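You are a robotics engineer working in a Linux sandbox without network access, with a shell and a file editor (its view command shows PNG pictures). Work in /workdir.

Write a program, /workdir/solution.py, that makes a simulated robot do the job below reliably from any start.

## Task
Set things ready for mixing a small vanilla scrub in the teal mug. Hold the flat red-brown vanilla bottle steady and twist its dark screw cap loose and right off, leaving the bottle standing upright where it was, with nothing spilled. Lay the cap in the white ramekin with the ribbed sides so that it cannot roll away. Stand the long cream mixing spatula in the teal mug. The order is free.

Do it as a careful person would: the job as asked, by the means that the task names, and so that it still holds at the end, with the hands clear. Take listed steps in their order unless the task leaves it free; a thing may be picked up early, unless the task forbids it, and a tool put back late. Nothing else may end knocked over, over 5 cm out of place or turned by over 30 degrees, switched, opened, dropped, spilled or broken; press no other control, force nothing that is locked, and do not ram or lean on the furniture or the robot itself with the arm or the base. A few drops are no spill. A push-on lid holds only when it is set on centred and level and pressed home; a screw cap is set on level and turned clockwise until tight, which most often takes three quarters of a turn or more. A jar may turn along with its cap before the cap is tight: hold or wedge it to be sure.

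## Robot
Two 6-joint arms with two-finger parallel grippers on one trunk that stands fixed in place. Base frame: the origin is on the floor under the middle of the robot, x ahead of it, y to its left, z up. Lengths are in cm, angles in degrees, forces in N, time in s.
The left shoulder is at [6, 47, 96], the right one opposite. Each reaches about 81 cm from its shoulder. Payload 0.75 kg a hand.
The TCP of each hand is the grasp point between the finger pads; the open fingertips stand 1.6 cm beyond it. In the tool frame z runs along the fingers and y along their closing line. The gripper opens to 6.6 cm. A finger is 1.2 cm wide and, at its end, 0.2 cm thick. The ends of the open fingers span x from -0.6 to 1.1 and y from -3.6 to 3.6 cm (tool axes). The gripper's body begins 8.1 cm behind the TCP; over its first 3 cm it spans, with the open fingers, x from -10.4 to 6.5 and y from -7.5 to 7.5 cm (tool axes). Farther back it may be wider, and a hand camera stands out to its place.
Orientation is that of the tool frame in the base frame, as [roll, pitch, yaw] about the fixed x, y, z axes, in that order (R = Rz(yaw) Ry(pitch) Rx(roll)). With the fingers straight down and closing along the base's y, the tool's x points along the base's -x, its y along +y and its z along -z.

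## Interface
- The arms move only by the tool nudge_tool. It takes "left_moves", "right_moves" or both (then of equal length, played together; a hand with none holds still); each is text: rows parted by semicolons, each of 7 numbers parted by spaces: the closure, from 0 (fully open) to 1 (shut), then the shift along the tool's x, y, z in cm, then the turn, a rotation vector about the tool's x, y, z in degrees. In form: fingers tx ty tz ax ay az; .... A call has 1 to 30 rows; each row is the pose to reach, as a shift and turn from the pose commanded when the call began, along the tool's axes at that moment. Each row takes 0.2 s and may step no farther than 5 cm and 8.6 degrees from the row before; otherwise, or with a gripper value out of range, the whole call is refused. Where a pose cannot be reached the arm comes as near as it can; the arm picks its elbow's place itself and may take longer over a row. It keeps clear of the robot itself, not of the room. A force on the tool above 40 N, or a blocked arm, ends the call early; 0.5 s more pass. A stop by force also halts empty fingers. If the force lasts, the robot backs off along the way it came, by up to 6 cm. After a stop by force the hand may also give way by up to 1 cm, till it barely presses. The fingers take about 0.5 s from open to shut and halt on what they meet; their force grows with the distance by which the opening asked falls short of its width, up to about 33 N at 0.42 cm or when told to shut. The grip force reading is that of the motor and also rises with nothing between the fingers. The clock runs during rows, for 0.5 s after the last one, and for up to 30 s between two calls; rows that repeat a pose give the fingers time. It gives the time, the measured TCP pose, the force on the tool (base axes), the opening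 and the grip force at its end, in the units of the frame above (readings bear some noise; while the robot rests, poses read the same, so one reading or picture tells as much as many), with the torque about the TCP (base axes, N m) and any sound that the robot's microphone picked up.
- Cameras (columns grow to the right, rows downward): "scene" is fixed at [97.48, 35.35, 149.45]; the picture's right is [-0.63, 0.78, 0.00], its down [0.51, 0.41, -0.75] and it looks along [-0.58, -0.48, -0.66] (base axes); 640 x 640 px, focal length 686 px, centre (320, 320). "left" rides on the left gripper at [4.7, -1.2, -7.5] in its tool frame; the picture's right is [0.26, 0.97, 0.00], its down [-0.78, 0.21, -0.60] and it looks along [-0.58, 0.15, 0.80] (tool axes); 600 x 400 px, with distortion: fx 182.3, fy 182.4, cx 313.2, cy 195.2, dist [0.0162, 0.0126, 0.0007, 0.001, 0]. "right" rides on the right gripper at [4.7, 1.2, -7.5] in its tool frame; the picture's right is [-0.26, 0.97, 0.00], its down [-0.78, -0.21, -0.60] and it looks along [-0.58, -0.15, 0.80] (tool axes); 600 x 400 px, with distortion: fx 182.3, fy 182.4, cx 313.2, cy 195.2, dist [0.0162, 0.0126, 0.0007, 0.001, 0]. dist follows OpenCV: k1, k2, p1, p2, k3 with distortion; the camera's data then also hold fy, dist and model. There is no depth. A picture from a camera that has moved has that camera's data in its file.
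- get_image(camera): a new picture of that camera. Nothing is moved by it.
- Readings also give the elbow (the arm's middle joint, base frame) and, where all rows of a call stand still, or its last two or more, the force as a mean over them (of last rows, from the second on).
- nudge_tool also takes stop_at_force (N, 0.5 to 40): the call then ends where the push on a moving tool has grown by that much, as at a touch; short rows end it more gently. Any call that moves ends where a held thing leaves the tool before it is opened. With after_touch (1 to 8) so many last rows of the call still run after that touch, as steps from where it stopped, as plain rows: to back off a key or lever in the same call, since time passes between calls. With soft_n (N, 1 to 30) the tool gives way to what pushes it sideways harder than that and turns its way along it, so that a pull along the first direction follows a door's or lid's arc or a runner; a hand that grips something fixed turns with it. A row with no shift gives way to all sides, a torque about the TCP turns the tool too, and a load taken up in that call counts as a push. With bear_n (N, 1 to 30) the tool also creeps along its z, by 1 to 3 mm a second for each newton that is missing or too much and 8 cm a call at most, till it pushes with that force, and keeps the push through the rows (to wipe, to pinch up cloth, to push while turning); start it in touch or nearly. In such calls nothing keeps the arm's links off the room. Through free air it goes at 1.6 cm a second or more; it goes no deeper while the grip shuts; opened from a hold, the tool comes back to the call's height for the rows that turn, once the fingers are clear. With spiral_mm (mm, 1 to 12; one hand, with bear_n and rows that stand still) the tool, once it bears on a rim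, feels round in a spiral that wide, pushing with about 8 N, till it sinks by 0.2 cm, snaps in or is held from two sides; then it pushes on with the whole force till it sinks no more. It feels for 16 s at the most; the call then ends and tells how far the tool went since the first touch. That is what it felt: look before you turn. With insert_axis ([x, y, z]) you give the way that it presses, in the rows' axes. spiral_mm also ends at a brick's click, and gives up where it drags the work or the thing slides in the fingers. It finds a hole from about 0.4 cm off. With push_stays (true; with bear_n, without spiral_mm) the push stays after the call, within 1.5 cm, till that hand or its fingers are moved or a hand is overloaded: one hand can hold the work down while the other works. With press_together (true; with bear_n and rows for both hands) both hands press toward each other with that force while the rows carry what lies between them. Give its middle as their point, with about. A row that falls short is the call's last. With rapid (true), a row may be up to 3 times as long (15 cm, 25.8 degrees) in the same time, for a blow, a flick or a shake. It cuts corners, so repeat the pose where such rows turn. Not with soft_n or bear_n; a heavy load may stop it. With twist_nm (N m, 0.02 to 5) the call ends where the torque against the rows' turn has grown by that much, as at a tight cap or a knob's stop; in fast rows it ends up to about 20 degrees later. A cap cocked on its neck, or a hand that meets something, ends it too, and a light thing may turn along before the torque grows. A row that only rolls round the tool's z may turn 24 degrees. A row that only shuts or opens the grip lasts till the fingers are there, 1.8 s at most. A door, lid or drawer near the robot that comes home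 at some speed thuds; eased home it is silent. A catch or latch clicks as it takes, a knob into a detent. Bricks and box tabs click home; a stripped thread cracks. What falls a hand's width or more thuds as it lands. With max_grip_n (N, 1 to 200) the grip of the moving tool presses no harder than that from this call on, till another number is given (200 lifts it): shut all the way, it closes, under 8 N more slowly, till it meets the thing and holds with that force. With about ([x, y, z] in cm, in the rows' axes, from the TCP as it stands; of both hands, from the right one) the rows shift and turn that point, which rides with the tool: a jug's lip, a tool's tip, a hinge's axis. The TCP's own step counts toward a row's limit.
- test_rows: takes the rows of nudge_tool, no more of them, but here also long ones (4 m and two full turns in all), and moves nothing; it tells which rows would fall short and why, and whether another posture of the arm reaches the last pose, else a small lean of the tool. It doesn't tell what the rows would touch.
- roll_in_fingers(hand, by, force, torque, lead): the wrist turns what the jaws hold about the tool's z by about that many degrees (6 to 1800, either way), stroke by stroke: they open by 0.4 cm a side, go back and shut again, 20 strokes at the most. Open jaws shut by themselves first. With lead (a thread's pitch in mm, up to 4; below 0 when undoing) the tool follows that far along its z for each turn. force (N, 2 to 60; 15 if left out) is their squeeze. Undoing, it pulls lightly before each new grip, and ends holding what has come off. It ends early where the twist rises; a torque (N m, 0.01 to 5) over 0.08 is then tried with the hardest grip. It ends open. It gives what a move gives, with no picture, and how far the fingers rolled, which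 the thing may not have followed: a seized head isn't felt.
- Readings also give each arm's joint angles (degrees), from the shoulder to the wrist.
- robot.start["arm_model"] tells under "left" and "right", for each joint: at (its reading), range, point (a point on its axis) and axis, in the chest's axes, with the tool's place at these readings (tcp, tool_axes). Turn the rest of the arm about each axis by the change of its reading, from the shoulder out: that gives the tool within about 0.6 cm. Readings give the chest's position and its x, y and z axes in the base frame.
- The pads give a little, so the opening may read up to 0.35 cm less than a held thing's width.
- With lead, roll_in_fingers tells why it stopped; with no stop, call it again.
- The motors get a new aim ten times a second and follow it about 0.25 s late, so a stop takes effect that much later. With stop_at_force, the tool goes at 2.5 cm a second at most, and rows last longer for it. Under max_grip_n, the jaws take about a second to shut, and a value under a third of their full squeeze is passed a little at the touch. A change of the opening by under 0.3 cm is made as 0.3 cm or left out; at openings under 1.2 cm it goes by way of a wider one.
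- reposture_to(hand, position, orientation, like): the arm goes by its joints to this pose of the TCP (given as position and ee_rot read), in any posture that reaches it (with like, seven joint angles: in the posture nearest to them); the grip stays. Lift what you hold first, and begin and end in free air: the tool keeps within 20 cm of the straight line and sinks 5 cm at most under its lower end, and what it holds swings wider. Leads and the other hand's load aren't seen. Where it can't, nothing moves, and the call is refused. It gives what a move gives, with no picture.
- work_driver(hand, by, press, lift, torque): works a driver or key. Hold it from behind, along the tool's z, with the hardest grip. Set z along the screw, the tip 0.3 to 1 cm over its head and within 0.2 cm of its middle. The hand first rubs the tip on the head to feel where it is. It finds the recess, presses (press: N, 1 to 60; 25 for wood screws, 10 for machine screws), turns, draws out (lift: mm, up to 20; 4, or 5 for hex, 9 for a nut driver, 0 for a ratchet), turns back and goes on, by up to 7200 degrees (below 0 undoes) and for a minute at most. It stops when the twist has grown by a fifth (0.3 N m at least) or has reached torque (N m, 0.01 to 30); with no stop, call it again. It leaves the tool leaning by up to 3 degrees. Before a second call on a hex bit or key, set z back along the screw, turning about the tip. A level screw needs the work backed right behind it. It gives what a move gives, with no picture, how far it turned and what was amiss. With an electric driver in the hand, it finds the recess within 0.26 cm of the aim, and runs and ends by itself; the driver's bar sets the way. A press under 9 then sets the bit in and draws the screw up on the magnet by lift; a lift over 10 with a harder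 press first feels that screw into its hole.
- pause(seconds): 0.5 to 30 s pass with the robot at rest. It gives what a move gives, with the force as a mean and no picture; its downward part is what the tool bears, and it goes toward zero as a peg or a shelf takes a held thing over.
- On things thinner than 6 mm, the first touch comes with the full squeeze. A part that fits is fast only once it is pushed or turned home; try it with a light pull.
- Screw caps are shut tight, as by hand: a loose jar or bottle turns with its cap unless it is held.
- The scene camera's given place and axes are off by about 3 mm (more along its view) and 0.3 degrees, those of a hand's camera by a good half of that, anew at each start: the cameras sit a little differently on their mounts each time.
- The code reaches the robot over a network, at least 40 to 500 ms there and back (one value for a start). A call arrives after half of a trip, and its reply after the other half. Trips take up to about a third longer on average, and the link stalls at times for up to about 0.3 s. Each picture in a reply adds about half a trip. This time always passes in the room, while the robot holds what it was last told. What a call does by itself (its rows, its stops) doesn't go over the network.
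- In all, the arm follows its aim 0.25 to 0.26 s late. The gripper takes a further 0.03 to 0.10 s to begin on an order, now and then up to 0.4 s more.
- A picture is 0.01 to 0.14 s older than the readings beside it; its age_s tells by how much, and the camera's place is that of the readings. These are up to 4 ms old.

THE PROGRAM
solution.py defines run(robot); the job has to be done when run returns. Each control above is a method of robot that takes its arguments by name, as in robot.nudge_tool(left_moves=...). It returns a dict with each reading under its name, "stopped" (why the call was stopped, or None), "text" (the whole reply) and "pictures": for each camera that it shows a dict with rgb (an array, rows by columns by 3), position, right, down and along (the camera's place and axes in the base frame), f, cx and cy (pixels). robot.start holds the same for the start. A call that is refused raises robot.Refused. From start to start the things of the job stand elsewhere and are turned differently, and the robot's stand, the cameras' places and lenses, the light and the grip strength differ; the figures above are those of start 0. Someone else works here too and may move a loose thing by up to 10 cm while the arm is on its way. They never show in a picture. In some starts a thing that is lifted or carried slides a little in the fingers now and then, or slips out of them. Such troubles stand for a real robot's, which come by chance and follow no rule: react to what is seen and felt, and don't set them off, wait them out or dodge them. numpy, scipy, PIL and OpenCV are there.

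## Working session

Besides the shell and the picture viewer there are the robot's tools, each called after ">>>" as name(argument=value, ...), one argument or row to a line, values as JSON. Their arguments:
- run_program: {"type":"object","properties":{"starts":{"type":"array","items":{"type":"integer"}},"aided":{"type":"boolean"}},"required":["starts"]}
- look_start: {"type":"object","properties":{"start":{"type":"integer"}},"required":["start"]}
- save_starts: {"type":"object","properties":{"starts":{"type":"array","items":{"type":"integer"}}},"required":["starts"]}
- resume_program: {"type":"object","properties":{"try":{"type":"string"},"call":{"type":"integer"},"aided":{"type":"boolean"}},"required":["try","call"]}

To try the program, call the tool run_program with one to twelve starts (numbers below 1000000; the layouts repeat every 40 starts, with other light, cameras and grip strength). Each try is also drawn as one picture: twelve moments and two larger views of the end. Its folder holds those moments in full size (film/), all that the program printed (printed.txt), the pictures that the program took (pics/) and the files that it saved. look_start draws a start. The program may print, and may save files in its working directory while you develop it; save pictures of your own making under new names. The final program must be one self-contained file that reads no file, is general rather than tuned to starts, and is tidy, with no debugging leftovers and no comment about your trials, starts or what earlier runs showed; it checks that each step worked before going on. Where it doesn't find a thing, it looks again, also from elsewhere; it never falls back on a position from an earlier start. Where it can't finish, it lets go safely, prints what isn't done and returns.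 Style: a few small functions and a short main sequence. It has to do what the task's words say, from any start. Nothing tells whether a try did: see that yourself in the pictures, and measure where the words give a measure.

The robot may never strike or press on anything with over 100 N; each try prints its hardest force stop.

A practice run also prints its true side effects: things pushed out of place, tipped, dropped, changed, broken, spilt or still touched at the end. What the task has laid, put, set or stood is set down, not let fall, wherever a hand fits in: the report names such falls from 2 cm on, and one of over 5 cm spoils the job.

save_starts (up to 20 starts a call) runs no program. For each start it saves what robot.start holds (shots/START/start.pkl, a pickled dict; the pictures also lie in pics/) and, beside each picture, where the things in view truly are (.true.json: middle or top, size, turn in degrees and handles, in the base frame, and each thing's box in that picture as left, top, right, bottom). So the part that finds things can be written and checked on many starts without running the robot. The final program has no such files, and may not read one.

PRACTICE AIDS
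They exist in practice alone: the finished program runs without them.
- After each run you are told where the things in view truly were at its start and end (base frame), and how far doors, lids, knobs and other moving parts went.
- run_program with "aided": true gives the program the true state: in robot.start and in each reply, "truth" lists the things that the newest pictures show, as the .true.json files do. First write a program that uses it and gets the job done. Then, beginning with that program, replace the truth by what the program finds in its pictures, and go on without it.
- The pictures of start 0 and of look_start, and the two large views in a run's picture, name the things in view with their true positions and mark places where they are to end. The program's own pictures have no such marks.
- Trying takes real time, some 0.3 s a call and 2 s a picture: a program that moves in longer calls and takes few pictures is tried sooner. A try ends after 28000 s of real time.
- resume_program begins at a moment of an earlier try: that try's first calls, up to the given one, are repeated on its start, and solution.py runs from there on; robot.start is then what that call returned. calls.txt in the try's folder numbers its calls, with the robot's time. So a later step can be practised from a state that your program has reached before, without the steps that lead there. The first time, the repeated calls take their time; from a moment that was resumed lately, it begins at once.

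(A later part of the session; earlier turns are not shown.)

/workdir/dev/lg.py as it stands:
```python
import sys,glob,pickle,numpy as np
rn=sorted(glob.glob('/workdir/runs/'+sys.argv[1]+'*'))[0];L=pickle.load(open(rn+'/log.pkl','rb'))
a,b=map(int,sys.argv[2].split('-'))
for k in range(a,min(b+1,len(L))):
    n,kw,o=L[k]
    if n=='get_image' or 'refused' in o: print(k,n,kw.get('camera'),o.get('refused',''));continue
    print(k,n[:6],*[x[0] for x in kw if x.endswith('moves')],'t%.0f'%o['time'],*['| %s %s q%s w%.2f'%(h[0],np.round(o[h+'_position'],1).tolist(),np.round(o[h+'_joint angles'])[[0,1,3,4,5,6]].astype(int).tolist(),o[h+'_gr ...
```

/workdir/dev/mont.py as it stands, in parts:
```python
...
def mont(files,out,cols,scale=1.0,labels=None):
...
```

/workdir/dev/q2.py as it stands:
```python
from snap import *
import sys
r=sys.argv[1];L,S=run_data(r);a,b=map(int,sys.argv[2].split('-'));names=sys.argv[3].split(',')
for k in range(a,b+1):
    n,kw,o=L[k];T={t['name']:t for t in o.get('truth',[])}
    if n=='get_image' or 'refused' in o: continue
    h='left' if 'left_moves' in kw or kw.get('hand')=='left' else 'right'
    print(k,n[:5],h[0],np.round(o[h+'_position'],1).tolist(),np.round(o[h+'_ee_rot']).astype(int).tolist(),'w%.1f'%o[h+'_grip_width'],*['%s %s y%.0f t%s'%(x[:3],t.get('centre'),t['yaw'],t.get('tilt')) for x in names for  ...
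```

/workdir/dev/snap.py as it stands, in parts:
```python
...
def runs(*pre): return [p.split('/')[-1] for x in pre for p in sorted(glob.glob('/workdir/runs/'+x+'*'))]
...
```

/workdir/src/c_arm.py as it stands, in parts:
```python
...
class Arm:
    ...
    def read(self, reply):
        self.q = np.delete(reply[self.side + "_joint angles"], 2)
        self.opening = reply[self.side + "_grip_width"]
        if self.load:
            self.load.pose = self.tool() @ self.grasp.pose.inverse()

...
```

>>> run_program(
  starts=[123,149,159,81,84,85,86,89,92],
  aided=true,
)

```text
start 123: the program ran to its end; ended at 300 s after 186 calls; force stops 0; side effects: none; picture: runs/029_start123/film.png
truly, at the start (base frame, cm): vanilla extract bottle middle [44.1, 9.8, 81.1], turned -178.0 degrees; vanilla cap middle [44.1, 9.8, 85.8], turned -178.0 degrees; table ramekin top [31.5, 15.6, 76.8], turned 128.0 degrees; mixing spatula middle [58.3, 17.2, 76.2], turned 131.0 degrees; mug middle [61.8, -6.6, 80.7], turned -2.0 degrees; lid middle [48.8, 31.1, 83.4], turned -25.0 degrees; eucalyptus oil bottle middle [48.8, 31.1, 80.0], turned -25.0 degrees; ramekin middle [31.5, 15.6, 78.3], turned 128.0 degrees; gift jar lid middle [60.4, 25.1, 81.1], turned -45.0 degrees; gift jar lid middle [57.6, 38.6, 81.1], turned -5.0 degrees; small gift jar middle [60.4, 25.1, 78.8], turned -45.0 degrees; small gift jar middle [57.6, 38.6, 78.8], turned -5.0 degrees; lid middle [71.8, 20.2, 83.4], turned -60.0 degrees; tea tree oil bottle middle [71.8, 20.2, 80.0], turned -60.0 degrees; dial middle [67.2, 49.5, 80.8], turned to 0.0 degrees (shut 0.0, open 355.0); white sugar tub lid middle [76.4, 37.5, 83.2], turned -51.0 degrees
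truly, at the end (base frame, cm): vanilla extract bottle middle [43.9, 10.2, 81.1], turned 180.0 degrees; vanilla cap middle [30.9, 15.3, 77.5], turned -16.0 degrees; table ramekin top [31.5, 15.6, 76.8], turned 128.0 degrees; mixing spatula middle [61.4, -8.0, 83.9], turned 129.0 degrees; mug middle [61.8, -6.6, 80.7], turned -2.0 degrees; lid middle [48.8, 31.1, 83.4], turned -25.0 degrees; eucalyptus oil bottle middle [48.8, 31.1, 80.0], turned -25.0 degrees; ramekin middle [31.5, 15.6, 78.3], turned 128.0 degrees; gift jar lid middle [57.6, 38.6, 81.1], turned -5.0 degrees; gift jar lid middle [60.4, 25.1, 81.1], turned -45.0 degrees; small gift jar middle [57.6, 38.6, 78.8], turned -5.0 degrees; small gift jar middle [60.4, 25.1, 78.8], turned -45.0 degrees
truly, parts that move: dial turns from 0 (shut) to 355 (open) degrees: 0 at the start, 0 to 0 on the way, 0 at the end
Done.

start 149: the program ran to its end; ended at 696 s after 359 calls; force stops 1, the hardest at 40 N; side effects: none; picture: runs/029_start149/film.png
truly, at the start (base frame, cm): vanilla extract bottle middle [48.4, -6.4, 81.1], turned 131.0 degrees; vanilla cap middle [48.4, -6.4, 85.8], turned 131.0 degrees; table ramekin top [40.2, -0.5, 76.8], turned 93.0 degrees; mixing spatula middle [60.1, 3.8, 76.2], turned -71.0 degrees; mug middle [75.1, -21.0, 80.7], turned -73.0 degrees; ramekin middle [40.2, -0.5, 78.3], turned 93.0 degrees; lid middle [55.9, 17.0, 83.4], turned -25.0 degrees; eucalyptus oil bottle middle [55.9, 17.0, 80.0], turned -25.0 degrees
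truly, at the end (base frame, cm): vanilla extract bottle middle [48.4, -6.1, 81.1], turned 133.0 degrees; vanilla cap middle [40.3, -0.7, 77.5], turned -71.0 degrees; table ramekin top [40.3, -0.6, 76.8], turned 92.0 degrees; mixing spatula middle [73.0, -20.5, 83.8], turned 42.0 degrees; mug middle [75.1, -21.0, 80.7], turned -73.0 degrees; lid middle [55.9, 17.0, 83.4], turned -25.0 degrees; eucalyptus oil bottle middle [55.9, 17.0, 80.0], turned -25.0 degrees; gift jar lid middle [64.7, 24.4, 81.1], turned -5.0 degrees; ramekin middle [40.3, -0.6, 78.3], turned 92.0 degrees; small gift jar middle [64.7, 24.4, 78.8], turned -5.0 degrees
truly, parts that move: dial turns from 0 (shut) to 355 (open) degrees: 0 at the start, 0 to 0 on the way, 0 at the end
Trouble: no way to carry the bottle
Trouble: the left arm was stopped: stopped in row 3 (left hand): the force on the tool passed its limit at 40 N (the readings are from after the stop); the commanded pose is now the measured one
Done.

start 159: the program ran to its end; ended at 618 s after 321 calls; force stops 0; side effects: none; picture: runs/029_start159/film.png
truly, at the start (base frame, cm): vanilla extract bottle middle [51.5, 11.3, 81.1], turned -77.0 degrees; vanilla cap middle [51.5, 11.3, 85.8], turned -77.0 degrees; table ramekin top [32.8, 13.6, 76.8], turned 50.0 degrees; mixing spatula middle [63.3, 18.6, 76.2], turned 43.0 degrees; mug middle [53.6, -9.0, 80.7], turned 78.0 degrees; ramekin middle [32.8, 13.6, 78.3], turned 50.0 degrees; lid middle [48.8, 31.1, 83.4], turned -25.0 degrees; eucalyptus oil bottle middle [48.8, 31.1, 80.0], turned -25.0 degrees
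truly, at the end (base frame, cm): vanilla extract bottle middle [51.5, 11.2, 81.1], turned -76.0 degrees; vanilla cap middle [32.5, 13.6, 77.5], turned -38.0 degrees; mixing spatula middle [53.0, -8.7, 83.9], turned -85.0 degrees; mug middle [53.6, -9.0, 80.7], turned 78.0 degrees; lid middle [48.8, 31.1, 83.4], turned -25.0 degrees; eucalyptus oil bottle middle [48.8, 31.1, 80.0], turned -25.0 degrees; ramekin middle [32.8, 13.5, 78.3], turned 49.0 degrees; gift jar lid middle [57.6, 38.5, 81.1], turned -5.0 degrees; gift jar lid middle [60.5, 25.3, 81.1], turned -44.0 degrees; small gift jar middle [57.6, 38.5, 78.8], turned -5.0 degrees; small gift jar middle [60.5, 25.3, 78.8], turned -44.0 degrees
Trouble: the spatula is no longer where it was
Done.

start 81: the program ran to its end; ended at 328 s after 175 calls; force stops 0; side effects: none; picture: runs/029_start81/film.png
truly, at the start (base frame, cm): vanilla extract bottle middle [45.2, 3.2, 81.1], turned -81.0 degrees; vanilla cap middle [45.2, 3.2, 85.8], turned -81.0 degrees; table ramekin top [34.5, 13.2, 76.8], turned -156.0 degrees; mixing spatula middle [47.5, 18.1, 76.2], turned 132.0 degrees; mug middle [50.5, -9.1, 80.7], turned 164.0 degrees; ramekin middle [34.5, 13.2, 78.3], turned -156.0 degrees; lid middle [48.8, 24.0, 83.4], turned -25.0 degrees; eucalyptus oil bottle middle [48.8, 24.0, 80.0], turned -25.0 degrees; gift jar lid middle [60.5, 18.0, 81.1], turned -45.0 degrees; gift jar lid middle [57.6, 31.5, 81.1], turned -5.0 degrees; small gift jar middle [60.5, 18.0, 78.8], turned -45.0 degrees
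truly, at the end (base frame, cm): vanilla extract bottle middle [45.3, 3.0, 81.1], turned -81.0 degrees; vanilla cap middle [35.4, 14.5, 77.5], turned -96.0 degrees; table ramekin top [34.5, 13.0, 76.8], turned -156.0 degrees; mixing spatula middle [52.6, -11.6, 83.9], turned 109.0 degrees; mug middle [50.5, -9.1, 80.7], turned 164.0 degrees; lid middle [48.8, 24.0, 83.4], turned -25.0 degrees; eucalyptus oil bottle middle [48.8, 24.0, 80.0], turned -25.0 degrees; ramekin middle [34.5, 13.0, 78.3], turned -156.0 degrees; gift jar lid middle [57.6, 31.5, 81.1], turned -5.0 degrees; small gift jar middle [57.6, 31.5, 78.8], turned -5.0 degrees; gift jar lid middle [60.5, 18.0, 81.1], turned -45.0 degrees; small gift jar middle [60.5, 18.0, 78.8], turned -45.0 degrees
truly, parts that move: dial turns from 0 (shut) to 355 (open) degrees: 0 at the start, 0 to 0 on the way, 0 at the end
Done.

start 84: the program ran to its end; ended at 422 s after 255 calls; force stops 0; side effects: none; picture: runs/029_start84/film.png
truly, at the start (base frame, cm): vanilla extract bottle middle [58.7, 13.9, 81.1], turned -105.0 degrees; vanilla cap middle [58.7, 13.9, 85.8], turned -105.0 degrees; table ramekin top [38.3, 7.4, 76.8], turned -160.0 degrees; mixing spatula middle [48.8, 23.2, 76.2], turned -143.0 degrees; mug middle [61.9, -7.0, 80.7], turned 88.0 degrees; lid middle [48.8, 31.1, 83.4], turned -25.0 degrees; eucalyptus oil bottle middle [48.8, 31.1, 80.0], turned -25.0 degrees; ramekin middle [38.3, 7.4, 78.3], turned -160.0 degrees; gift jar lid middle [60.5, 25.1, 81.1], turned -45.0 degrees; gift jar lid middle [57.6, 38.5, 81.1], turned -5.0 degrees; small gift jar middle [60.5, 25.1, 78.8], turned -45.0 degrees; small gift jar middle [57.6, 38.5, 78.8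], turned -5.0 degrees; lid middle [71.8, 20.2, 83.4], turned -60.0 degrees
truly, at the end (base frame, cm): vanilla extract bottle middle [58.9, 14.1, 81.1], turned -105.0 degrees; mixing spatula middle [60.6, -7.3, 83.9], turned -41.0 degrees; mug middle [61.9, -7.0, 80.7], turned 88.0 degrees; lid middle [48.8, 31.1, 83.4], turned -25.0 degrees; eucalyptus oil bottle middle [48.8, 31.1, 80.0], turned -25.0 degrees; gift jar lid middle [57.6, 38.5, 81.1], turned -5.0 degrees; ramekin middle [38.3, 7.4, 78.3], turned -160.0 degrees; gift jar lid middle [60.5, 25.1, 81.1], turned -45.0 degrees; small gift jar middle [57.6, 38.5, 78.8], turned -5.0 degrees; small gift jar middle [60.5, 25.1, 78.8], turned -45.0 degrees
truly, parts that move: dial turns from 0 (shut) to 355 (open) degrees: 0 at the start, 0 to 0 on the way, 0 at the end
Done.

start 85: the program ran to its end; ended at 359 s after 230 calls; force stops 0; side effects: none; picture: runs/029_start85/film.png
truly, at the start (base frame, cm): vanilla extract bottle middle [57.1, 10.2, 81.1], turned 45.0 degrees; vanilla cap middle [57.1, 10.2, 85.8], turned 45.0 degrees; table ramekin top [33.0, 5.2, 76.8], turned 24.0 degrees; mixing spatula middle [46.5, 8.1, 76.2], turned 128.0 degrees; mug middle [58.5, -22.5, 80.7], turned -17.0 degrees; ramekin middle [33.0, 5.2, 78.3], turned 24.0 degrees
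truly, at the end (base frame, cm): vanilla extract bottle middle [56.8, 10.2, 81.1], turned 45.0 degrees; vanilla cap middle [32.7, 5.8, 77.5], turned 78.0 degrees; table ramekin top [33.0, 5.2, 76.8], turned 24.0 degrees; mixing spatula middle [58.7, -22.6, 83.9], turned 159.0 degrees; mug middle [58.5, -22.5, 80.7], turned -16.0 degrees; lid middle [48.8, 24.0, 83.4], turned -25.0 degrees; eucalyptus oil bottle middle [48.8, 24.0, 80.0], turned -25.0 degrees; gift jar lid middle [57.6, 31.5, 81.1], turned -5.0 degrees; small gift jar middle [57.6, 31.5, 78.8], turned -5.0 degrees; ramekin middle [33.0, 5.2, 78.3], turned 24.0 degrees; gift jar lid middle [60.5, 18.0, 81.1], turned -45.0 degrees; small gift jar middle [60.5, 18.0, 78.8], turned -45.0 degrees
truly, parts that move: dial turns from 0 (shut) to 355 (open) degrees: 0 at the start, 0 to 0 on the way, 0 at the end
Done.

start 86: the program ran to its end; ended at 310 s after 159 calls; force stops 0; side effects: none; picture: runs/029_start86/film.png
truly, at the start (base frame, cm): vanilla extract bottle middle [39.7, 0.3, 81.1], turned -85.0 degrees; vanilla cap middle [39.7, 0.3, 85.8], turned -85.0 degrees; table ramekin top [40.1, 15.0, 76.8], turned 29.0 degrees; mixing spatula middle [48.8, 5.0, 76.2], turned 0.0 degrees; mug middle [43.8, -9.2, 80.7], turned 170.0 degrees; ramekin middle [40.1, 15.0, 78.3], turned 29.0 degrees; lid middle [51.5, 12.5, 83.4], turned -70.0 degrees; eucalyptus oil bottle middle [51.5, 12.5, 80.0], turned -70.0 degrees; gift jar lid middle [55.5, 0.0, 81.1], turned -90.0 degrees; small gift jar middle [55.5, 0.0, 78.8], turned -90.0 degrees; gift jar lid middle [63.0, 11.5, 81.1], turned -50.0 degrees; lid middle [60.0, -11.5, 83.4], turned -105.0 degrees;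 small gift jar middle [63.0, 11.5, 78.8], turned -50.0 degrees; tea tree oil bottle middle [60.0, -11.5, 80.0], turned -105.0 degrees; lid middle [63.5, -18.5, 83.4], turned -80.0 degrees
truly, at the end (base frame, cm): vanilla extract bottle middle [39.9, 0.4, 81.1], turned -84.0 degrees; vanilla cap middle [39.6, 15.4, 77.5], turned 42.0 degrees; table ramekin top [40.2, 15.1, 76.8], turned 30.0 degrees; mixing spatula middle [45.4, -11.5, 83.9], turned 82.0 degrees; mug middle [43.8, -9.2, 80.7], turned 170.0 degrees; ramekin middle [40.2, 15.1, 78.3], turned 30.0 degrees; lid middle [51.5, 12.5, 83.4], turned -70.0 degrees; eucalyptus oil bottle middle [51.5, 12.5, 80.0], turned -70.0 degrees; metal screw band middle [58.5, -35.2, 76.8], turned -60.0 degrees; lid middle [63.5, -18.5, 83.4], turned -80.0 degrees; flat metal lid middle [58.5, -35.2, 76.1], turned -76.0 degrees; lid middle [60.0, -11.5, 83.4], turned -105.0 degrees; honey bottle middle [61.6, -45.9, 78.8], turned -66.0 degrees; lavender oil bottle middle [63.5, -18.5, 80.0], turned -80.0 degrees; tea tree oil bottle middle [60.0, -11.5, 80.0], turned -105.0 degrees; gift jar lid middle [63.0, 11.5, 81.1], turned -50.0 degrees
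Done.

start 89: the program ran to its end; ended at 622 s after 373 calls; force stops 3, the hardest at 40 N; side effects: vanilla tipped; vanilla was pushed out of place; picture: runs/029_start89/film.png
truly, at the start (base frame, cm): vanilla extract bottle middle [57.1, 7.0, 81.1], turned -9.0 degrees; vanilla cap middle [57.1, 7.0, 85.8], turned -9.0 degrees; table ramekin top [42.8, 1.5, 76.8], turned 105.0 degrees; mixing spatula middle [52.1, 16.8, 76.2], turned 45.0 degrees; mug middle [52.5, -16.7, 80.7], turned 180.0 degrees; lid middle [48.8, 24.0, 83.4], turned -25.0 degrees; ramekin middle [42.8, 1.5, 78.3], turned 105.0 degrees; eucalyptus oil bottle middle [48.8, 24.0, 80.0], turned -25.0 degrees; gift jar lid middle [60.5, 18.0, 81.1], turned -45.0 degrees; gift jar lid middle [57.6, 31.5, 81.1], turned -5.0 degrees; small gift jar middle [60.5, 18.0, 78.8], turned -45.0 degrees; small gift jar middle [57.6, 31.5, 78.8], turned -5.0 degrees
truly, at the end (base frame, cm): vanilla extract bottle middle [41.2, -1.0, 80.8], turned 83.0 degrees; vanilla cap middle [45.5, -1.6, 78.2], turned 96.0 degrees; table ramekin top [42.9, -1.0, 76.8], turned 110.0 degrees; mixing spatula middle [53.9, -14.7, 83.9], turned -84.0 degrees; mug middle [52.5, -16.7, 80.7], turned 180.0 degrees; lid middle [48.8, 24.0, 83.4], turned -25.0 degrees; eucalyptus oil bottle middle [48.8, 24.0, 80.0], turned -25.0 degrees; gift jar lid middle [60.5, 18.0, 81.1], turned -46.0 degrees; small gift jar middle [60.5, 18.0, 78.8], turned -46.0 degrees; ramekin middle [42.9, -1.0, 78.3], turned 110.0 degrees
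truly, parts that move: dial turns from 0 (shut) to 355 (open) degrees: 0 at the start, 0 to 0 on the way, 0 at the end
Trouble: the left arm was stopped: stopped in row 3 (left hand): the force on the tool passed its limit at 40 N (the readings are from after the stop); the commanded pose is now the measured one
Trouble: cannot find the bottle
Trouble: the ramekin is no longer where it was
Trouble: no way to put the bottle back
Trouble: the left arm was stopped: stopped in row 8 (left hand): the held thing left the tool; the commanded pose is now the measured one
Trouble: the bottle is no longer where it was
Trouble: cannot find the bottle
Trouble: cannot find the bottle
Not done: the bottle may not be back in its place

start 92: the program ran to its end; ended at 434 s after 244 calls; force stops 1, the hardest at 40 N; side effects: none; picture: runs/029_start92/film.png
truly, at the start (base frame, cm): vanilla extract bottle middle [61.3, -2.9, 81.1], turned -153.0 degrees; vanilla cap middle [61.3, -2.9, 85.8], turned -153.0 degrees; mixing spatula middle [50.2, 5.7, 76.2], turned -9.0 degrees; mug middle [73.1, -16.9, 80.7], turned 80.0 degrees; ramekin middle [45.5, -8.1, 78.3], turned -66.0 degrees; lid middle [55.9, 17.0, 83.4], turned -25.0 degrees; eucalyptus oil bottle middle [55.9, 17.0, 80.0], turned -25.0 degrees
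truly, at the end (base frame, cm): vanilla extract bottle middle [61.4, -3.0, 81.1], turned -153.0 degrees; vanilla cap middle [45.1, -8.6, 77.5], turned 132.0 degrees; table ramekin top [45.5, -8.2, 76.8], turned -66.0 degrees; mixing spatula middle [71.2, -19.9, 83.8], turned 40.0 degrees; mug middle [73.1, -16.9, 80.7], turned 80.0 degrees; lid middle [55.9, 17.0, 83.4], turned -25.0 degrees; ramekin middle [45.5, -8.2, 78.3], turned -66.0 degrees; eucalyptus oil bottle middle [55.9, 17.0, 80.0], turned -25.0 degrees; gift jar lid middle [64.7, 24.4, 81.1], turned -5.0 degrees; small gift jar middle [64.7, 24.4, 78.8], turned -5.0 degrees
truly, parts that move: dial turns from 0 (shut) to 355 (open) degrees: 0 at the start, 0 to 0 on the way, 0 at the end
Done.
```

```bash
cd /workdir/runs; grep -v -E "missing\?|swing|look |stroke|turned|check " 029_start89/notes.txt | cut -c1-220 | head -90
```

```text
[5] find mug 1 1.145364321222694 [ 54.56 -17.23  76.  ]
[5] find bottle 1 0.9550197850060048 [57.2   6.46 76.  ]
[5] find ramekin 1 0.9669583115457517 [42.94  0.86 76.  ]
[5] find spatula 1 0.6157184950386749 [52.19 16.26 76.  ]
[29] doubtful []
[29] plan_uncapping 170.6 ('left', 2.5, np.float64(25.0), array([-19.,   5.,  30.]), False)
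[42] at [-0.02  0.06  0.09  0.    0.07  0.03]
[43] took capped 2.48 [ 0.02 -0.04  0.12 -0.15 -0.08 -0.3 ] ext [57.1, 6.9, 81.1] -9.0 cap [57.1, 6.9, 85.8] -9.0 pat [52.1, 16.8, 76.2] 45.0
[50] set [ 0.04 -0.08  0.08 -0.33 -0.11 -0.25] 2.48 ext [38.0, 11.6, 81.1] 17.0 cap [38.0, 11.6, 85.8] 17.0 pat [52.1, 16.8, 76.2] 45.0
[53] let_go [2.44 3.34 4.02 5.18 5.99]
[56] plan_uncapping 20.8 ('right', 2.5, np.float64(60.0), array([0., 0., 0.]), True)
[68] at [ 0.05  0.   -0.04 -0.09 -0.17  0.05]
[69] took capped 2.44 [ 0.02  0.02 -0.03  0.26 -0.1   0.07] ext [38.1, 11.5, 81.1] 17.0 cap [38.1, 11.5, 85.8] 17.0 pat [52.1, 16.8, 76.2] 45.0
[103] pull 1.26 [-0.04  0.1   1.26] 2.22 ext [37.8, 12.0, 82.4] 18.0 cap [37.7, 12.1, 87.4] -45.0 pat [52.1, 16.8, 76.2] 45.0
[104] put_in 21.7 inf None
[105] STOPPED nudge_tool stopped in row 3 (left hand): the force on the tool passed its limit at 40 N (the readings are from after the stop); the commanded pose is now the measured one
[105] TROUBLE the left arm was stopped: stopped in row 3 (left hand): the force on the tool passed its limit at 40 N (the readings are from after the stop); the commanded pose is now the measured one
[107] STOPPED nudge_tool stopped in row 10 (left hand): the force on the tool passed its limit at 40 N (the readings are from after the stop); the commanded pose is now the measured one
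[109] let_go [0.56 6.34 2.55 3.26 4.98]
[110] STOPPED nudge_tool stopped in row 3 (right hand): the force on the tool passed its limit at 40 N (the readings are from after the stop); the commanded pose is now the measured one
[116] find mug 1 1.150612785195815 [ 54.56 -17.24  76.  ]
[116] find bottle 1 0.6456693863212043 [50.46 22.69 76.  ]
[116] find ramekin 1 0.9721017580546837 [42.94  0.86 76.  ]
[116] find spatula 1 0.6202615290902596 [52.2  16.25 76.  ]
[128] doubtful ['bottle']
[128] find bottle 5 0.5839434453557495 [79.46 10.21 76.  ]
[128] TROUBLE cannot find the bottle
[131] find mug 1 1.1476412215918466 [ 54.56 -17.24  76.  ]
[131] find bottle 1 0.6480719890492422 [50.46 22.69 76.  ]
[131] find ramekin 1 0.9716534650567614 [42.94  0.86 76.  ]
[131] find spatula 1 0.6193339376326507 [52.21 16.27 76.  ]
[143] doubtful ['bottle']
[143] find bottle 5 0.650282061083963 [77.11 54.22 76.  ]
[143] put_in 22.1 inf None
[146] TROUBLE the ramekin is no longer where it was
[152] find mug 1 1.1374155000201975 [ 54.56 -17.23  76.  ]
[152] find bottle 1 0.6459887133729959 [50.46 22.69 76.  ]
[152] find ramekin 1 0.9064616678905083 [42.74 -1.44 76.  ]
[152] find spatula 1 0.6229247371203402 [52.2  16.26 76.  ]
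[164] doubtful ['bottle']
[164] find bottle 5 0.71106703520039 [72.49 12.9  76.  ]
[164] put_in 22.1 inf None
[177] stow [ 0.69 -0.39  2.21 -0.66 -1.23 -1.26] ext [39.5, -0.9, 81.7] 88.0 cap [44.5, -1.1, 80.8] 93.0 pat [52.1, 16.8, 76.2] 45.0
[179] let_go [2.08 3.54 4.07 5.22 9.27]
[185] cap_in left 0.088777795
[185] TROUBLE no way to put the bottle back
[188] find mug 1 1.1497918960412121 [ 54.56 -17.23  76.  ]
[188] find bottle 1 0.6439826097345633 [50.46 22.69 76.  ]
[188] find ramekin 1 0.9521241648583232 [42.59 -1.44 76.  ]
[188] find spatula 1 0.6203920318993814 [52.23 16.29 76.  ]
[212] doubtful ['bottle', 'ramekin', 'spatula']
[212] find bottle 9 0.6111209990036911 [76.74 53.18 76.  ]
[212] find ramekin 9 0.8629495221876581 [42.59 -1.44 76.  ]
[212] find spatula 9 0.7974827950613151 [52.34 16.25 76.  ]
[212] plan_stowing 9.7 spatula ('left', np.float64(-6.0), np.float64(20.0), None, None)
[222] touch 0.6 -0.20510295532029943 [-11.8, 10.8, 8.3]
[222] at [-0.06 -0.12 -0.21 -0.06 -0.34 -0.06]
[223] took spatula 1.26 [ 0.04 -0.2  -0.15 -0.28 -0.62  0.01] ext [40.4, -0.7, 80.9] 84.0 cap [44.6, -1.2, 78.2] 98.0 pat [52.2, 16.8, 76.3] 44.0
[224] STOPPED nudge_tool stopped in row 8 (left hand): the held thing left the tool; the commanded pose is now the measured one
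[224] TROUBLE the left arm was stopped: stopped in row 8 (left hand): the held thing left the tool; the commanded pose is now the measured one
[228] let_go [0.  0.8 1.6 2.4 3.2]
[233] find mug 1 1.1311300237157673 [ 54.56 -17.24  76.  ]
[233] find bottle 1 0.6443786793112333 [50.46 22.69 76.  ]
[233] find ramekin 1 0.9397642840033685 [42.59 -1.44 76.  ]
[233] find spatula 1 0.6837236891141768 [51.21 15.61 76.  ]
[257] doubtful ['bottle', 'ramekin', 'spatula']
[257] find bottle 9 0.6130175692154601 [77.85 53.88 76.  ]
[257] find ramekin 9 0.8377962747943604 [42.59 -1.44 76.  ]
[257] find spatula 9 0.7695151050152226 [51.47 15.64 76.  ]
[257] plan_stowing 11.8 spatula ('left', np.float64(-8.0), np.float64(20.0), None, None)
[270] touch 0.6 -0.11678641252062505 [-15.2, 13.9, 7.7]
[270] at [ 0.08 -0.22 -0.12 -0.28 -0.27 -0.36]
[271] took spatula 1.29 [ 0.11 -0.2  -0.15 -0.14 -0.3  -0.38] ext [41.2, -1.0, 80.8] 84.0 cap [45.4, -1.6, 78.2] 96.0 pat [51.3, 16.0, 76.3] 40.0
[275] hanging [6. 0.] 0.49 [ 687. 3777.  -45.] [2049. 3998.  -40.]
[275] put_in 0.8 inf None
[281] hanging [12.  0.] 0.79 [  14. 3641.  151.] [1969. 3838.  300.]
[284] hanging [0. 0.] 0.00 [2013. 3933.  295.] [2013. 3933.  295.]
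[284] put_in 0.6 inf None
[289] hanging [0. 0.] 0.00 [1548. 3996.  658.] [1548. 3996.  658.]
[299] stow [-0.02 -0.01 -0.23  0.12  0.06  0.01] ext [41.2, -1.0, 80.8] 83.0 cap [45.5, -1.6, 78.2] 96.0 pat [53.8, -14.5, 84.9] -79.0
[301] let_go [1.39 2.53 3.11 3.2  6.94]
[307] spatula_in left 0.41816476
[307] spatula_in scene 0.7245557
[312] TROUBLE the bottle is no longer where it was
[315] let_go [0.01 0.81 1.61 2.41 3.22]
[320] find mug 1 1.0921307499286343 [ 54.56 -17.24  76.  ]
[320] find bottle 1 0.6455943864042368 [50.46 22.69 76.  ]
[320] find ramekin 1 0.9241247804785941 [43.03 -1.65 76.  ]
[344] doubtful ['mug', 'bottle', 'ramekin']
[344] find mug 9 0.8474270618117837 [ 54.56 -17.24  76.  ]
```

View /workdir/runs/029_start89/film.png

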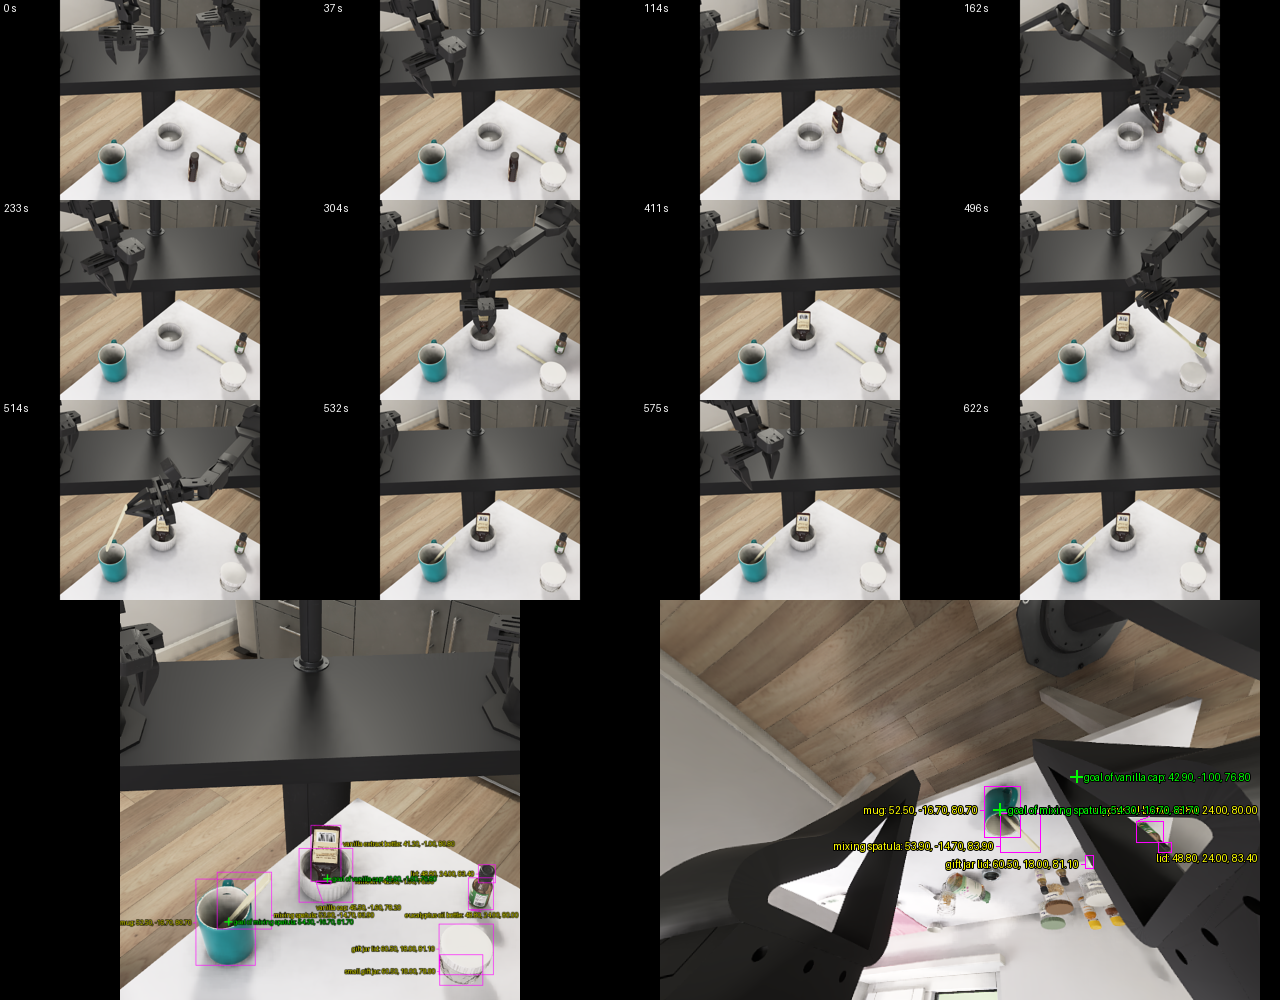

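```bash
cd /workdir/runs; for d in 02[0-9]_start*; do [ -f $d/notes.txt ] && echo -n "$d:$(grep -E '\] pull' $d/notes.txt | awk '{printf "%s,", $3}') "; done | fold -w 220; echo; grep -E "stroke|turned" 029_start89/notes.txt | cut -c1-170; cd ../dev; python lg.py 029_start89 101-111 left; python lg.py 029_start89 101-111 right; python q2.py 029_89 100-112 'extract bottle,vanilla cap'
```

```text
020_start42: 020_start43: 020_start45:0.04,-0.05,0.52,1.12, 020_start46:0.07,0.02,0.48,0.76, 020_start68: 020_start79:0.02,-0.08,0.80, 021_start42: 022_start42:0.19,0.16,0.52,0.52,0.88, 022_start43: 022_start68:-0.10,0.0
6,0.89, 022_start69: 022_start72: 022_start79:-0.02,0.00,0.57, 023_start43: 023_start52:0.01,0.04,0.78, 023_start65:0.10,-0.11,0.63, 023_start69:0.00,0.11,0.58, 023_start72:0.09,-0.01,0.52,0.46,0.54,0.58, 023_start79:-0.
02,0.05,0.61, 024_start43:0.01,-0.05,0.73, 024_start49:-0.02,-0.02,1.16, 024_start62:0.17,0.04,0.87, 024_start64:-0.07,-0.06,1.01, 024_start75:-0.04,0.10,0.64, 024_start76:-0.11,0.07,1.16, 025_start41:-0.03,0.04,1.33, 02
5_start47:-0.09,0.04,1.35, 025_start48:0.13,0.20,1.05, 025_start50:0.10,0.10,1.39, 025_start51:0.02,-0.07,0.95, 025_start76:-0.13,-0.04,1.53, 026_start53:0.03,-0.05,1.15, 026_start54:0.06,0.02,1.29, 026_start55:-0.14,0.0
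5,0.82, 026_start56:-0.05,0.18,1.36, 026_start57:0.06,0.06,1.07, 026_start58:0.06,-0.16,0.04,1.06, 026_start59:0.06,-0.03,1.17, 026_start60:-0.04,-0.01,1.11, 026_start61:0.06,0.11,0.75, 027_start63:0.07,0.06,1.15, 027_st
art66:0.03,-0.02,1.51, 027_start67:0.19,0.16,1.27, 027_start70:-0.04,-0.06,1.11, 027_start71:0.02,-0.02,1.23, 027_start73:-0.09,0.03,1.44, 027_start74:0.03,-0.03,1.29, 027_start77:0.00,0.08,1.24, 027_start78:-0.05,0.07,1
.29, 028_start108:-0.07,-0.10,1.04, 028_start109:0.06,-0.01,1.05, 028_start112:0.03,-0.04,1.26, 028_start119:0.19,0.09,1.10, 028_start80:0.07,-0.03,1.26, 028_start82:0.19,-0.07,1.11, 028_start83:-0.03,0.10,1.12, 028_star
t87:-0.09,0.01,1.48, 028_start88:-0.02,0.12,1.42, 029_start123:0.05,0.01,1.19, 029_start149:0.16,0.11,1.23, 029_start159:-0.08,0.08,1.22, 029_start81:-0.05,-0.04,0.98, 029_start84:-0.07,-0.04,1.52, 029_start85:0.04,-0.09
,1.17, 029_start86:-0.01,0.07,1.40, 029_start89:1.26, 029_start92:0.03,0.12,0.67, 
[81] stroke 0 2.22 [ 0.03 -0.07  0.04] ext [38.0, 11.8, 81.1] 17.0 cap [38.0, 11.8, 85.8] 17.0 pat [52.1, 16.8, 76.2] 45.0
[82] turned [ 0.06 -0.16  0.16] [-0.07  0.14 -0.15] ext [38.0, 11.8, 81.1] 17.0 cap [38.0, 11.8, 85.8] 67.0 pat [52.1, 16.8, 76.2] 45.0
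[85] stroke 50.0 2.26 [-0.02 -0.05 -0.01] ext [37.9, 11.9, 81.1] 18.0 cap [37.9, 11.9, 85.8] 67.0 pat [52.1, 16.8, 76.2] 45.0
[86] turned [ 0.07 -0.09  0.15] [-0.09  0.24 -0.08] ext [37.9, 11.9, 81.1] 18.0 cap [37.9, 11.9, 85.9] 117.0 pat [52.1, 16.8, 76.2] 45.0
[89] stroke 100.0 2.26 [-0.03 -0.07 -0.01] ext [37.9, 11.9, 81.1] 18.0 cap [37.9, 12.0, 85.9] 117.0 pat [52.1, 16.8, 76.2] 45.0
[90] turned [ 0.1  -0.16  0.15] [-0.19  0.27 -0.15] ext [37.9, 11.9, 81.1] 18.0 cap [37.9, 11.9, 85.9] 166.0 pat [52.1, 16.8, 76.2] 45.0
[93] stroke 150.0 2.26 [ 0.04 -0.1   0.11] ext [37.8, 11.9, 81.1] 18.0 cap [37.8, 12.0, 85.9] 166.0 pat [52.1, 16.8, 76.2] 45.0
[94] turned [ 0.12 -0.18  0.21] [-0.19  0.23 -0.19] ext [37.8, 11.9, 81.1] 18.0 cap [37.8, 12.0, 86.0] -144.0 pat [52.1, 16.8, 76.2] 45.0
[97] stroke 200.0 2.26 [ 0.08 -0.05  0.07] ext [37.8, 12.0, 81.1] 18.0 cap [37.8, 12.0, 86.0] -144.0 pat [52.1, 16.8, 76.2] 45.0
[98] turned [ 0.16 -0.06  0.19] [-0.18  0.28 -0.12] ext [37.8, 11.9, 81.1] 18.0 cap [37.8, 12.0, 86.1] -94.0 pat [52.1, 16.8, 76.2] 45.0
[101] stroke 250.0 2.22 [ 0.02 -0.04 -0.1 ] ext [37.8, 12.0, 81.1] 18.0 cap [37.8, 12.0, 86.1] -94.0 pat [52.1, 16.8, 76.2] 45.0
[102] turned [ 0.13 -0.07  0.04] [-0.19  0.27 -0.15] ext [37.8, 12.0, 81.1] 18.0 cap [37.8, 12.0, 86.1] -44.0 pat [52.1, 16.8, 76.2] 45.0
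101 nudge_ l t183 | l [37.6, 11.6, 86.6] q[42, 39, 71, 16, 84, -146] w2.22 
102 nudge_ l t186 | l [37.8, 11.6, 86.8] q[39, 30, 88, 25, 64, -106] w2.22 
103 nudge_ l t188 | l [37.7, 11.8, 88.1] q[39, 28, 87, 24, 66, -105] w2.22 
104 nudge_ l t190 | l [37.6, 12.0, 88.8] q[39, 28, 86, 23, 69, -104] w2.26 
105 nudge_ l t192 | l [37.6, 12.0, 88.9] q[39, 28, 86, 23, 69, -104] w2.26 stopped in row 3 (left hand): the force on the tool passed its limit at 40 N (the readings are from after the stop); the commanded pose is now the measured one
106 nudge_ l t193 | l [37.6, 12.0, 88.9] q[39, 28, 86, 23, 69, -104] w2.26 
107 nudge_ l t196 | l [37.7, 12.6, 94.3] q[39, 28, 76, 21, 84, -98] w2.26 stopped in row 10 (left hand): the force on the tool passed its limit at 40 N (the readings are from after the stop); the commanded pose is now the measured one
108 nudge_ r t197 | l [37.7, 12.6, 94.6] q[39, 27, 76, 21, 84, -98] w2.26 
109 nudge_ r t198 | l [37.7, 12.8, 94.5] q[39, 27, 76, 20, 84, -98] w2.26 
110 nudge_ r t199 | l [37.7, 12.9, 94.4] q[39, 27, 76, 20, 84, -98] w2.26 stopped in row 3 (right hand): the force on the tool passed its limit at 40 N (the readings are from after the stop); the commanded pose is now the measured one
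111 nudge_ l t206 | l [32.6, 30.2, 106.9] q[32, -9, 98, 0, 90, 0] w2.26 
101 nudge_ l t183 | r [36.6, 10.6, 80.0] q[75, 61, 60, 106, -51, -71] w2.48 
102 nudge_ l t186 | r [36.6, 10.6, 80.0] q[75, 61, 60, 106, -51, -71] w2.48 
103 nudge_ l t188 | r [36.6, 10.6, 79.9] q[75, 61, 60, 106, -51, -71] w2.48 
104 nudge_ l t190 | r [36.5, 10.9, 80.7] q[76, 60, 60, 105, -51, -71] w2.48 
105 nudge_ l t192 | r [36.5, 11.0, 80.8] q[75, 60, 60, 105, -51, -71] w2.48 stopped in row 3 (left hand): the force on the tool passed its limit at 40 N (the readings are from after the stop); the commanded pose is now the measured one
106 nudge_ l t193 | r [36.5, 11.0, 80.8] q[75, 60, 60, 105, -51, -71] w2.48 
107 nudge_ l t196 | r [36.8, 12.3, 86.0] q[76, 57, 59, 104, -52, -70] w2.44 stopped in row 10 (left hand): the force on the tool passed its limit at 40 N (the readings are from after the stop); the commanded pose is now the measured one
108 nudge_ r t197 | r [36.9, 12.5, 86.3] q[76, 57, 59, 102, -52, -69] w2.44 
109 nudge_ r t198 | r [36.6, 13.1, 88.6] q[76, 55, 58, 101, -52, -70] w4.00 
110 nudge_ r t199 | r [36.3, 12.9, 89.5] q[77, 54, 60, 99, -52, -68] w3.96 stopped in row 3 (right hand): the force on the tool passed its limit at 40 N (the readings are from after the stop); the commanded pose is now the measured one
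111 nudge_ l t206 | r [36.3, 12.9, 89.6] q[77, 54, 60, 99, -52, -68] w3.96 
100 nudge l [37.6, 11.7, 86.6] [176, 20, -4] w3.9 ext [37.8, 11.9, 81.1] y18 t1 van [37.8, 12.0, 86.1] y-94 t1
101 nudge l [37.6, 11.6, 86.6] [176, 20, -5] w2.2 ext [37.8, 12.0, 81.1] y18 t1 van [37.8, 12.0, 86.1] y-94 t1
102 nudge l [37.8, 11.6, 86.8] [177, 22, 46] w2.2 ext [37.8, 12.0, 81.1] y18 t1 van [37.8, 12.0, 86.1] y-44 t1
103 nudge l [37.7, 11.8, 88.1] [177, 22, 46] w2.2 ext [37.8, 12.0, 82.4] y18 t1 van [37.7, 12.1, 87.4] y-45 t1
104 nudge l [37.6, 12.0, 88.8] [179, 22, 46] w2.3 ext [37.7, 12.4, 83.1] y19 t2 van [37.6, 12.4, 88.1] y-45 t1
105 nudge l [37.6, 12.0, 88.9] [179, 21, 46] w2.3 ext [37.7, 12.4, 83.2] y19 t1 van [37.6, 12.4, 88.2] y-45 t1
106 nudge l [37.6, 12.0, 88.9] [179, 21, 46] w2.3 ext [37.7, 12.4, 83.2] y19 t1 van [37.6, 12.4, 88.2] y-45 t1
107 nudge l [37.7, 12.6, 94.3] [-175, 21, 48] w2.3 ext [38.0, 13.5, 88.6] y19 t6 van [37.7, 13.1, 93.5] y-46 t6
108 nudge r [36.9, 12.5, 86.3] [164, 64, -179] w2.4 ext [38.0, 13.6, 88.9] y19 t7 van [37.7, 13.1, 93.8] y-46 t7
109 nudge r [36.6, 13.1, 88.6] [162, 66, -179] w4.0 ext [38.0, 13.9, 88.8] y18 t9 van [37.7, 13.2, 93.8] y-46 t8
110 nudge r [36.3, 12.9, 89.5] [162, 68, -180] w4.0 ext [38.1, 14.1, 88.8] y0 t10 van [37.7, 13.3, 93.7] y-47 t10
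111 nudge l [32.6, 30.2, 106.9] [-180, 0, 148] w2.3 ext [30.9, 32.2, 102.1] y100 t29 van [32.7, 30.6, 106.5] y55 t29
112 repos l [32.6, 30.3, 106.9] [-180, 0, 148] w2.3 ext [30.9, 32.3, 102.1] y100 t29 van [32.7, 30.7, 106.5] y55 t29
```

```bash
cd /workdir/dev; cat > t4.py <<'E'
from snap import *
import re
ims=[];lab=[]
for r in runs('029','028')[:16]:
    N=open('/workdir/runs/'+r+'/notes.txt').read().split('\n')
    i=next(i for i,l in enumerate(N) if '] stroke' in l);k=int([l for l in N[:i] if 'took capped' in l][-1].split(']')[0][1:])
    f=[f for f in sorted(glob.glob('/workdir/runs/'+r+'/ov_*')) if int(f.split('_')[-2])<k][-1]
    ims.append(cv2.imread(f));lab.append(r[9:])
mont(ims,'/workdir/dev/z.png',4,.8,lab)
E
python t4.py
```

```text
(no output)
```

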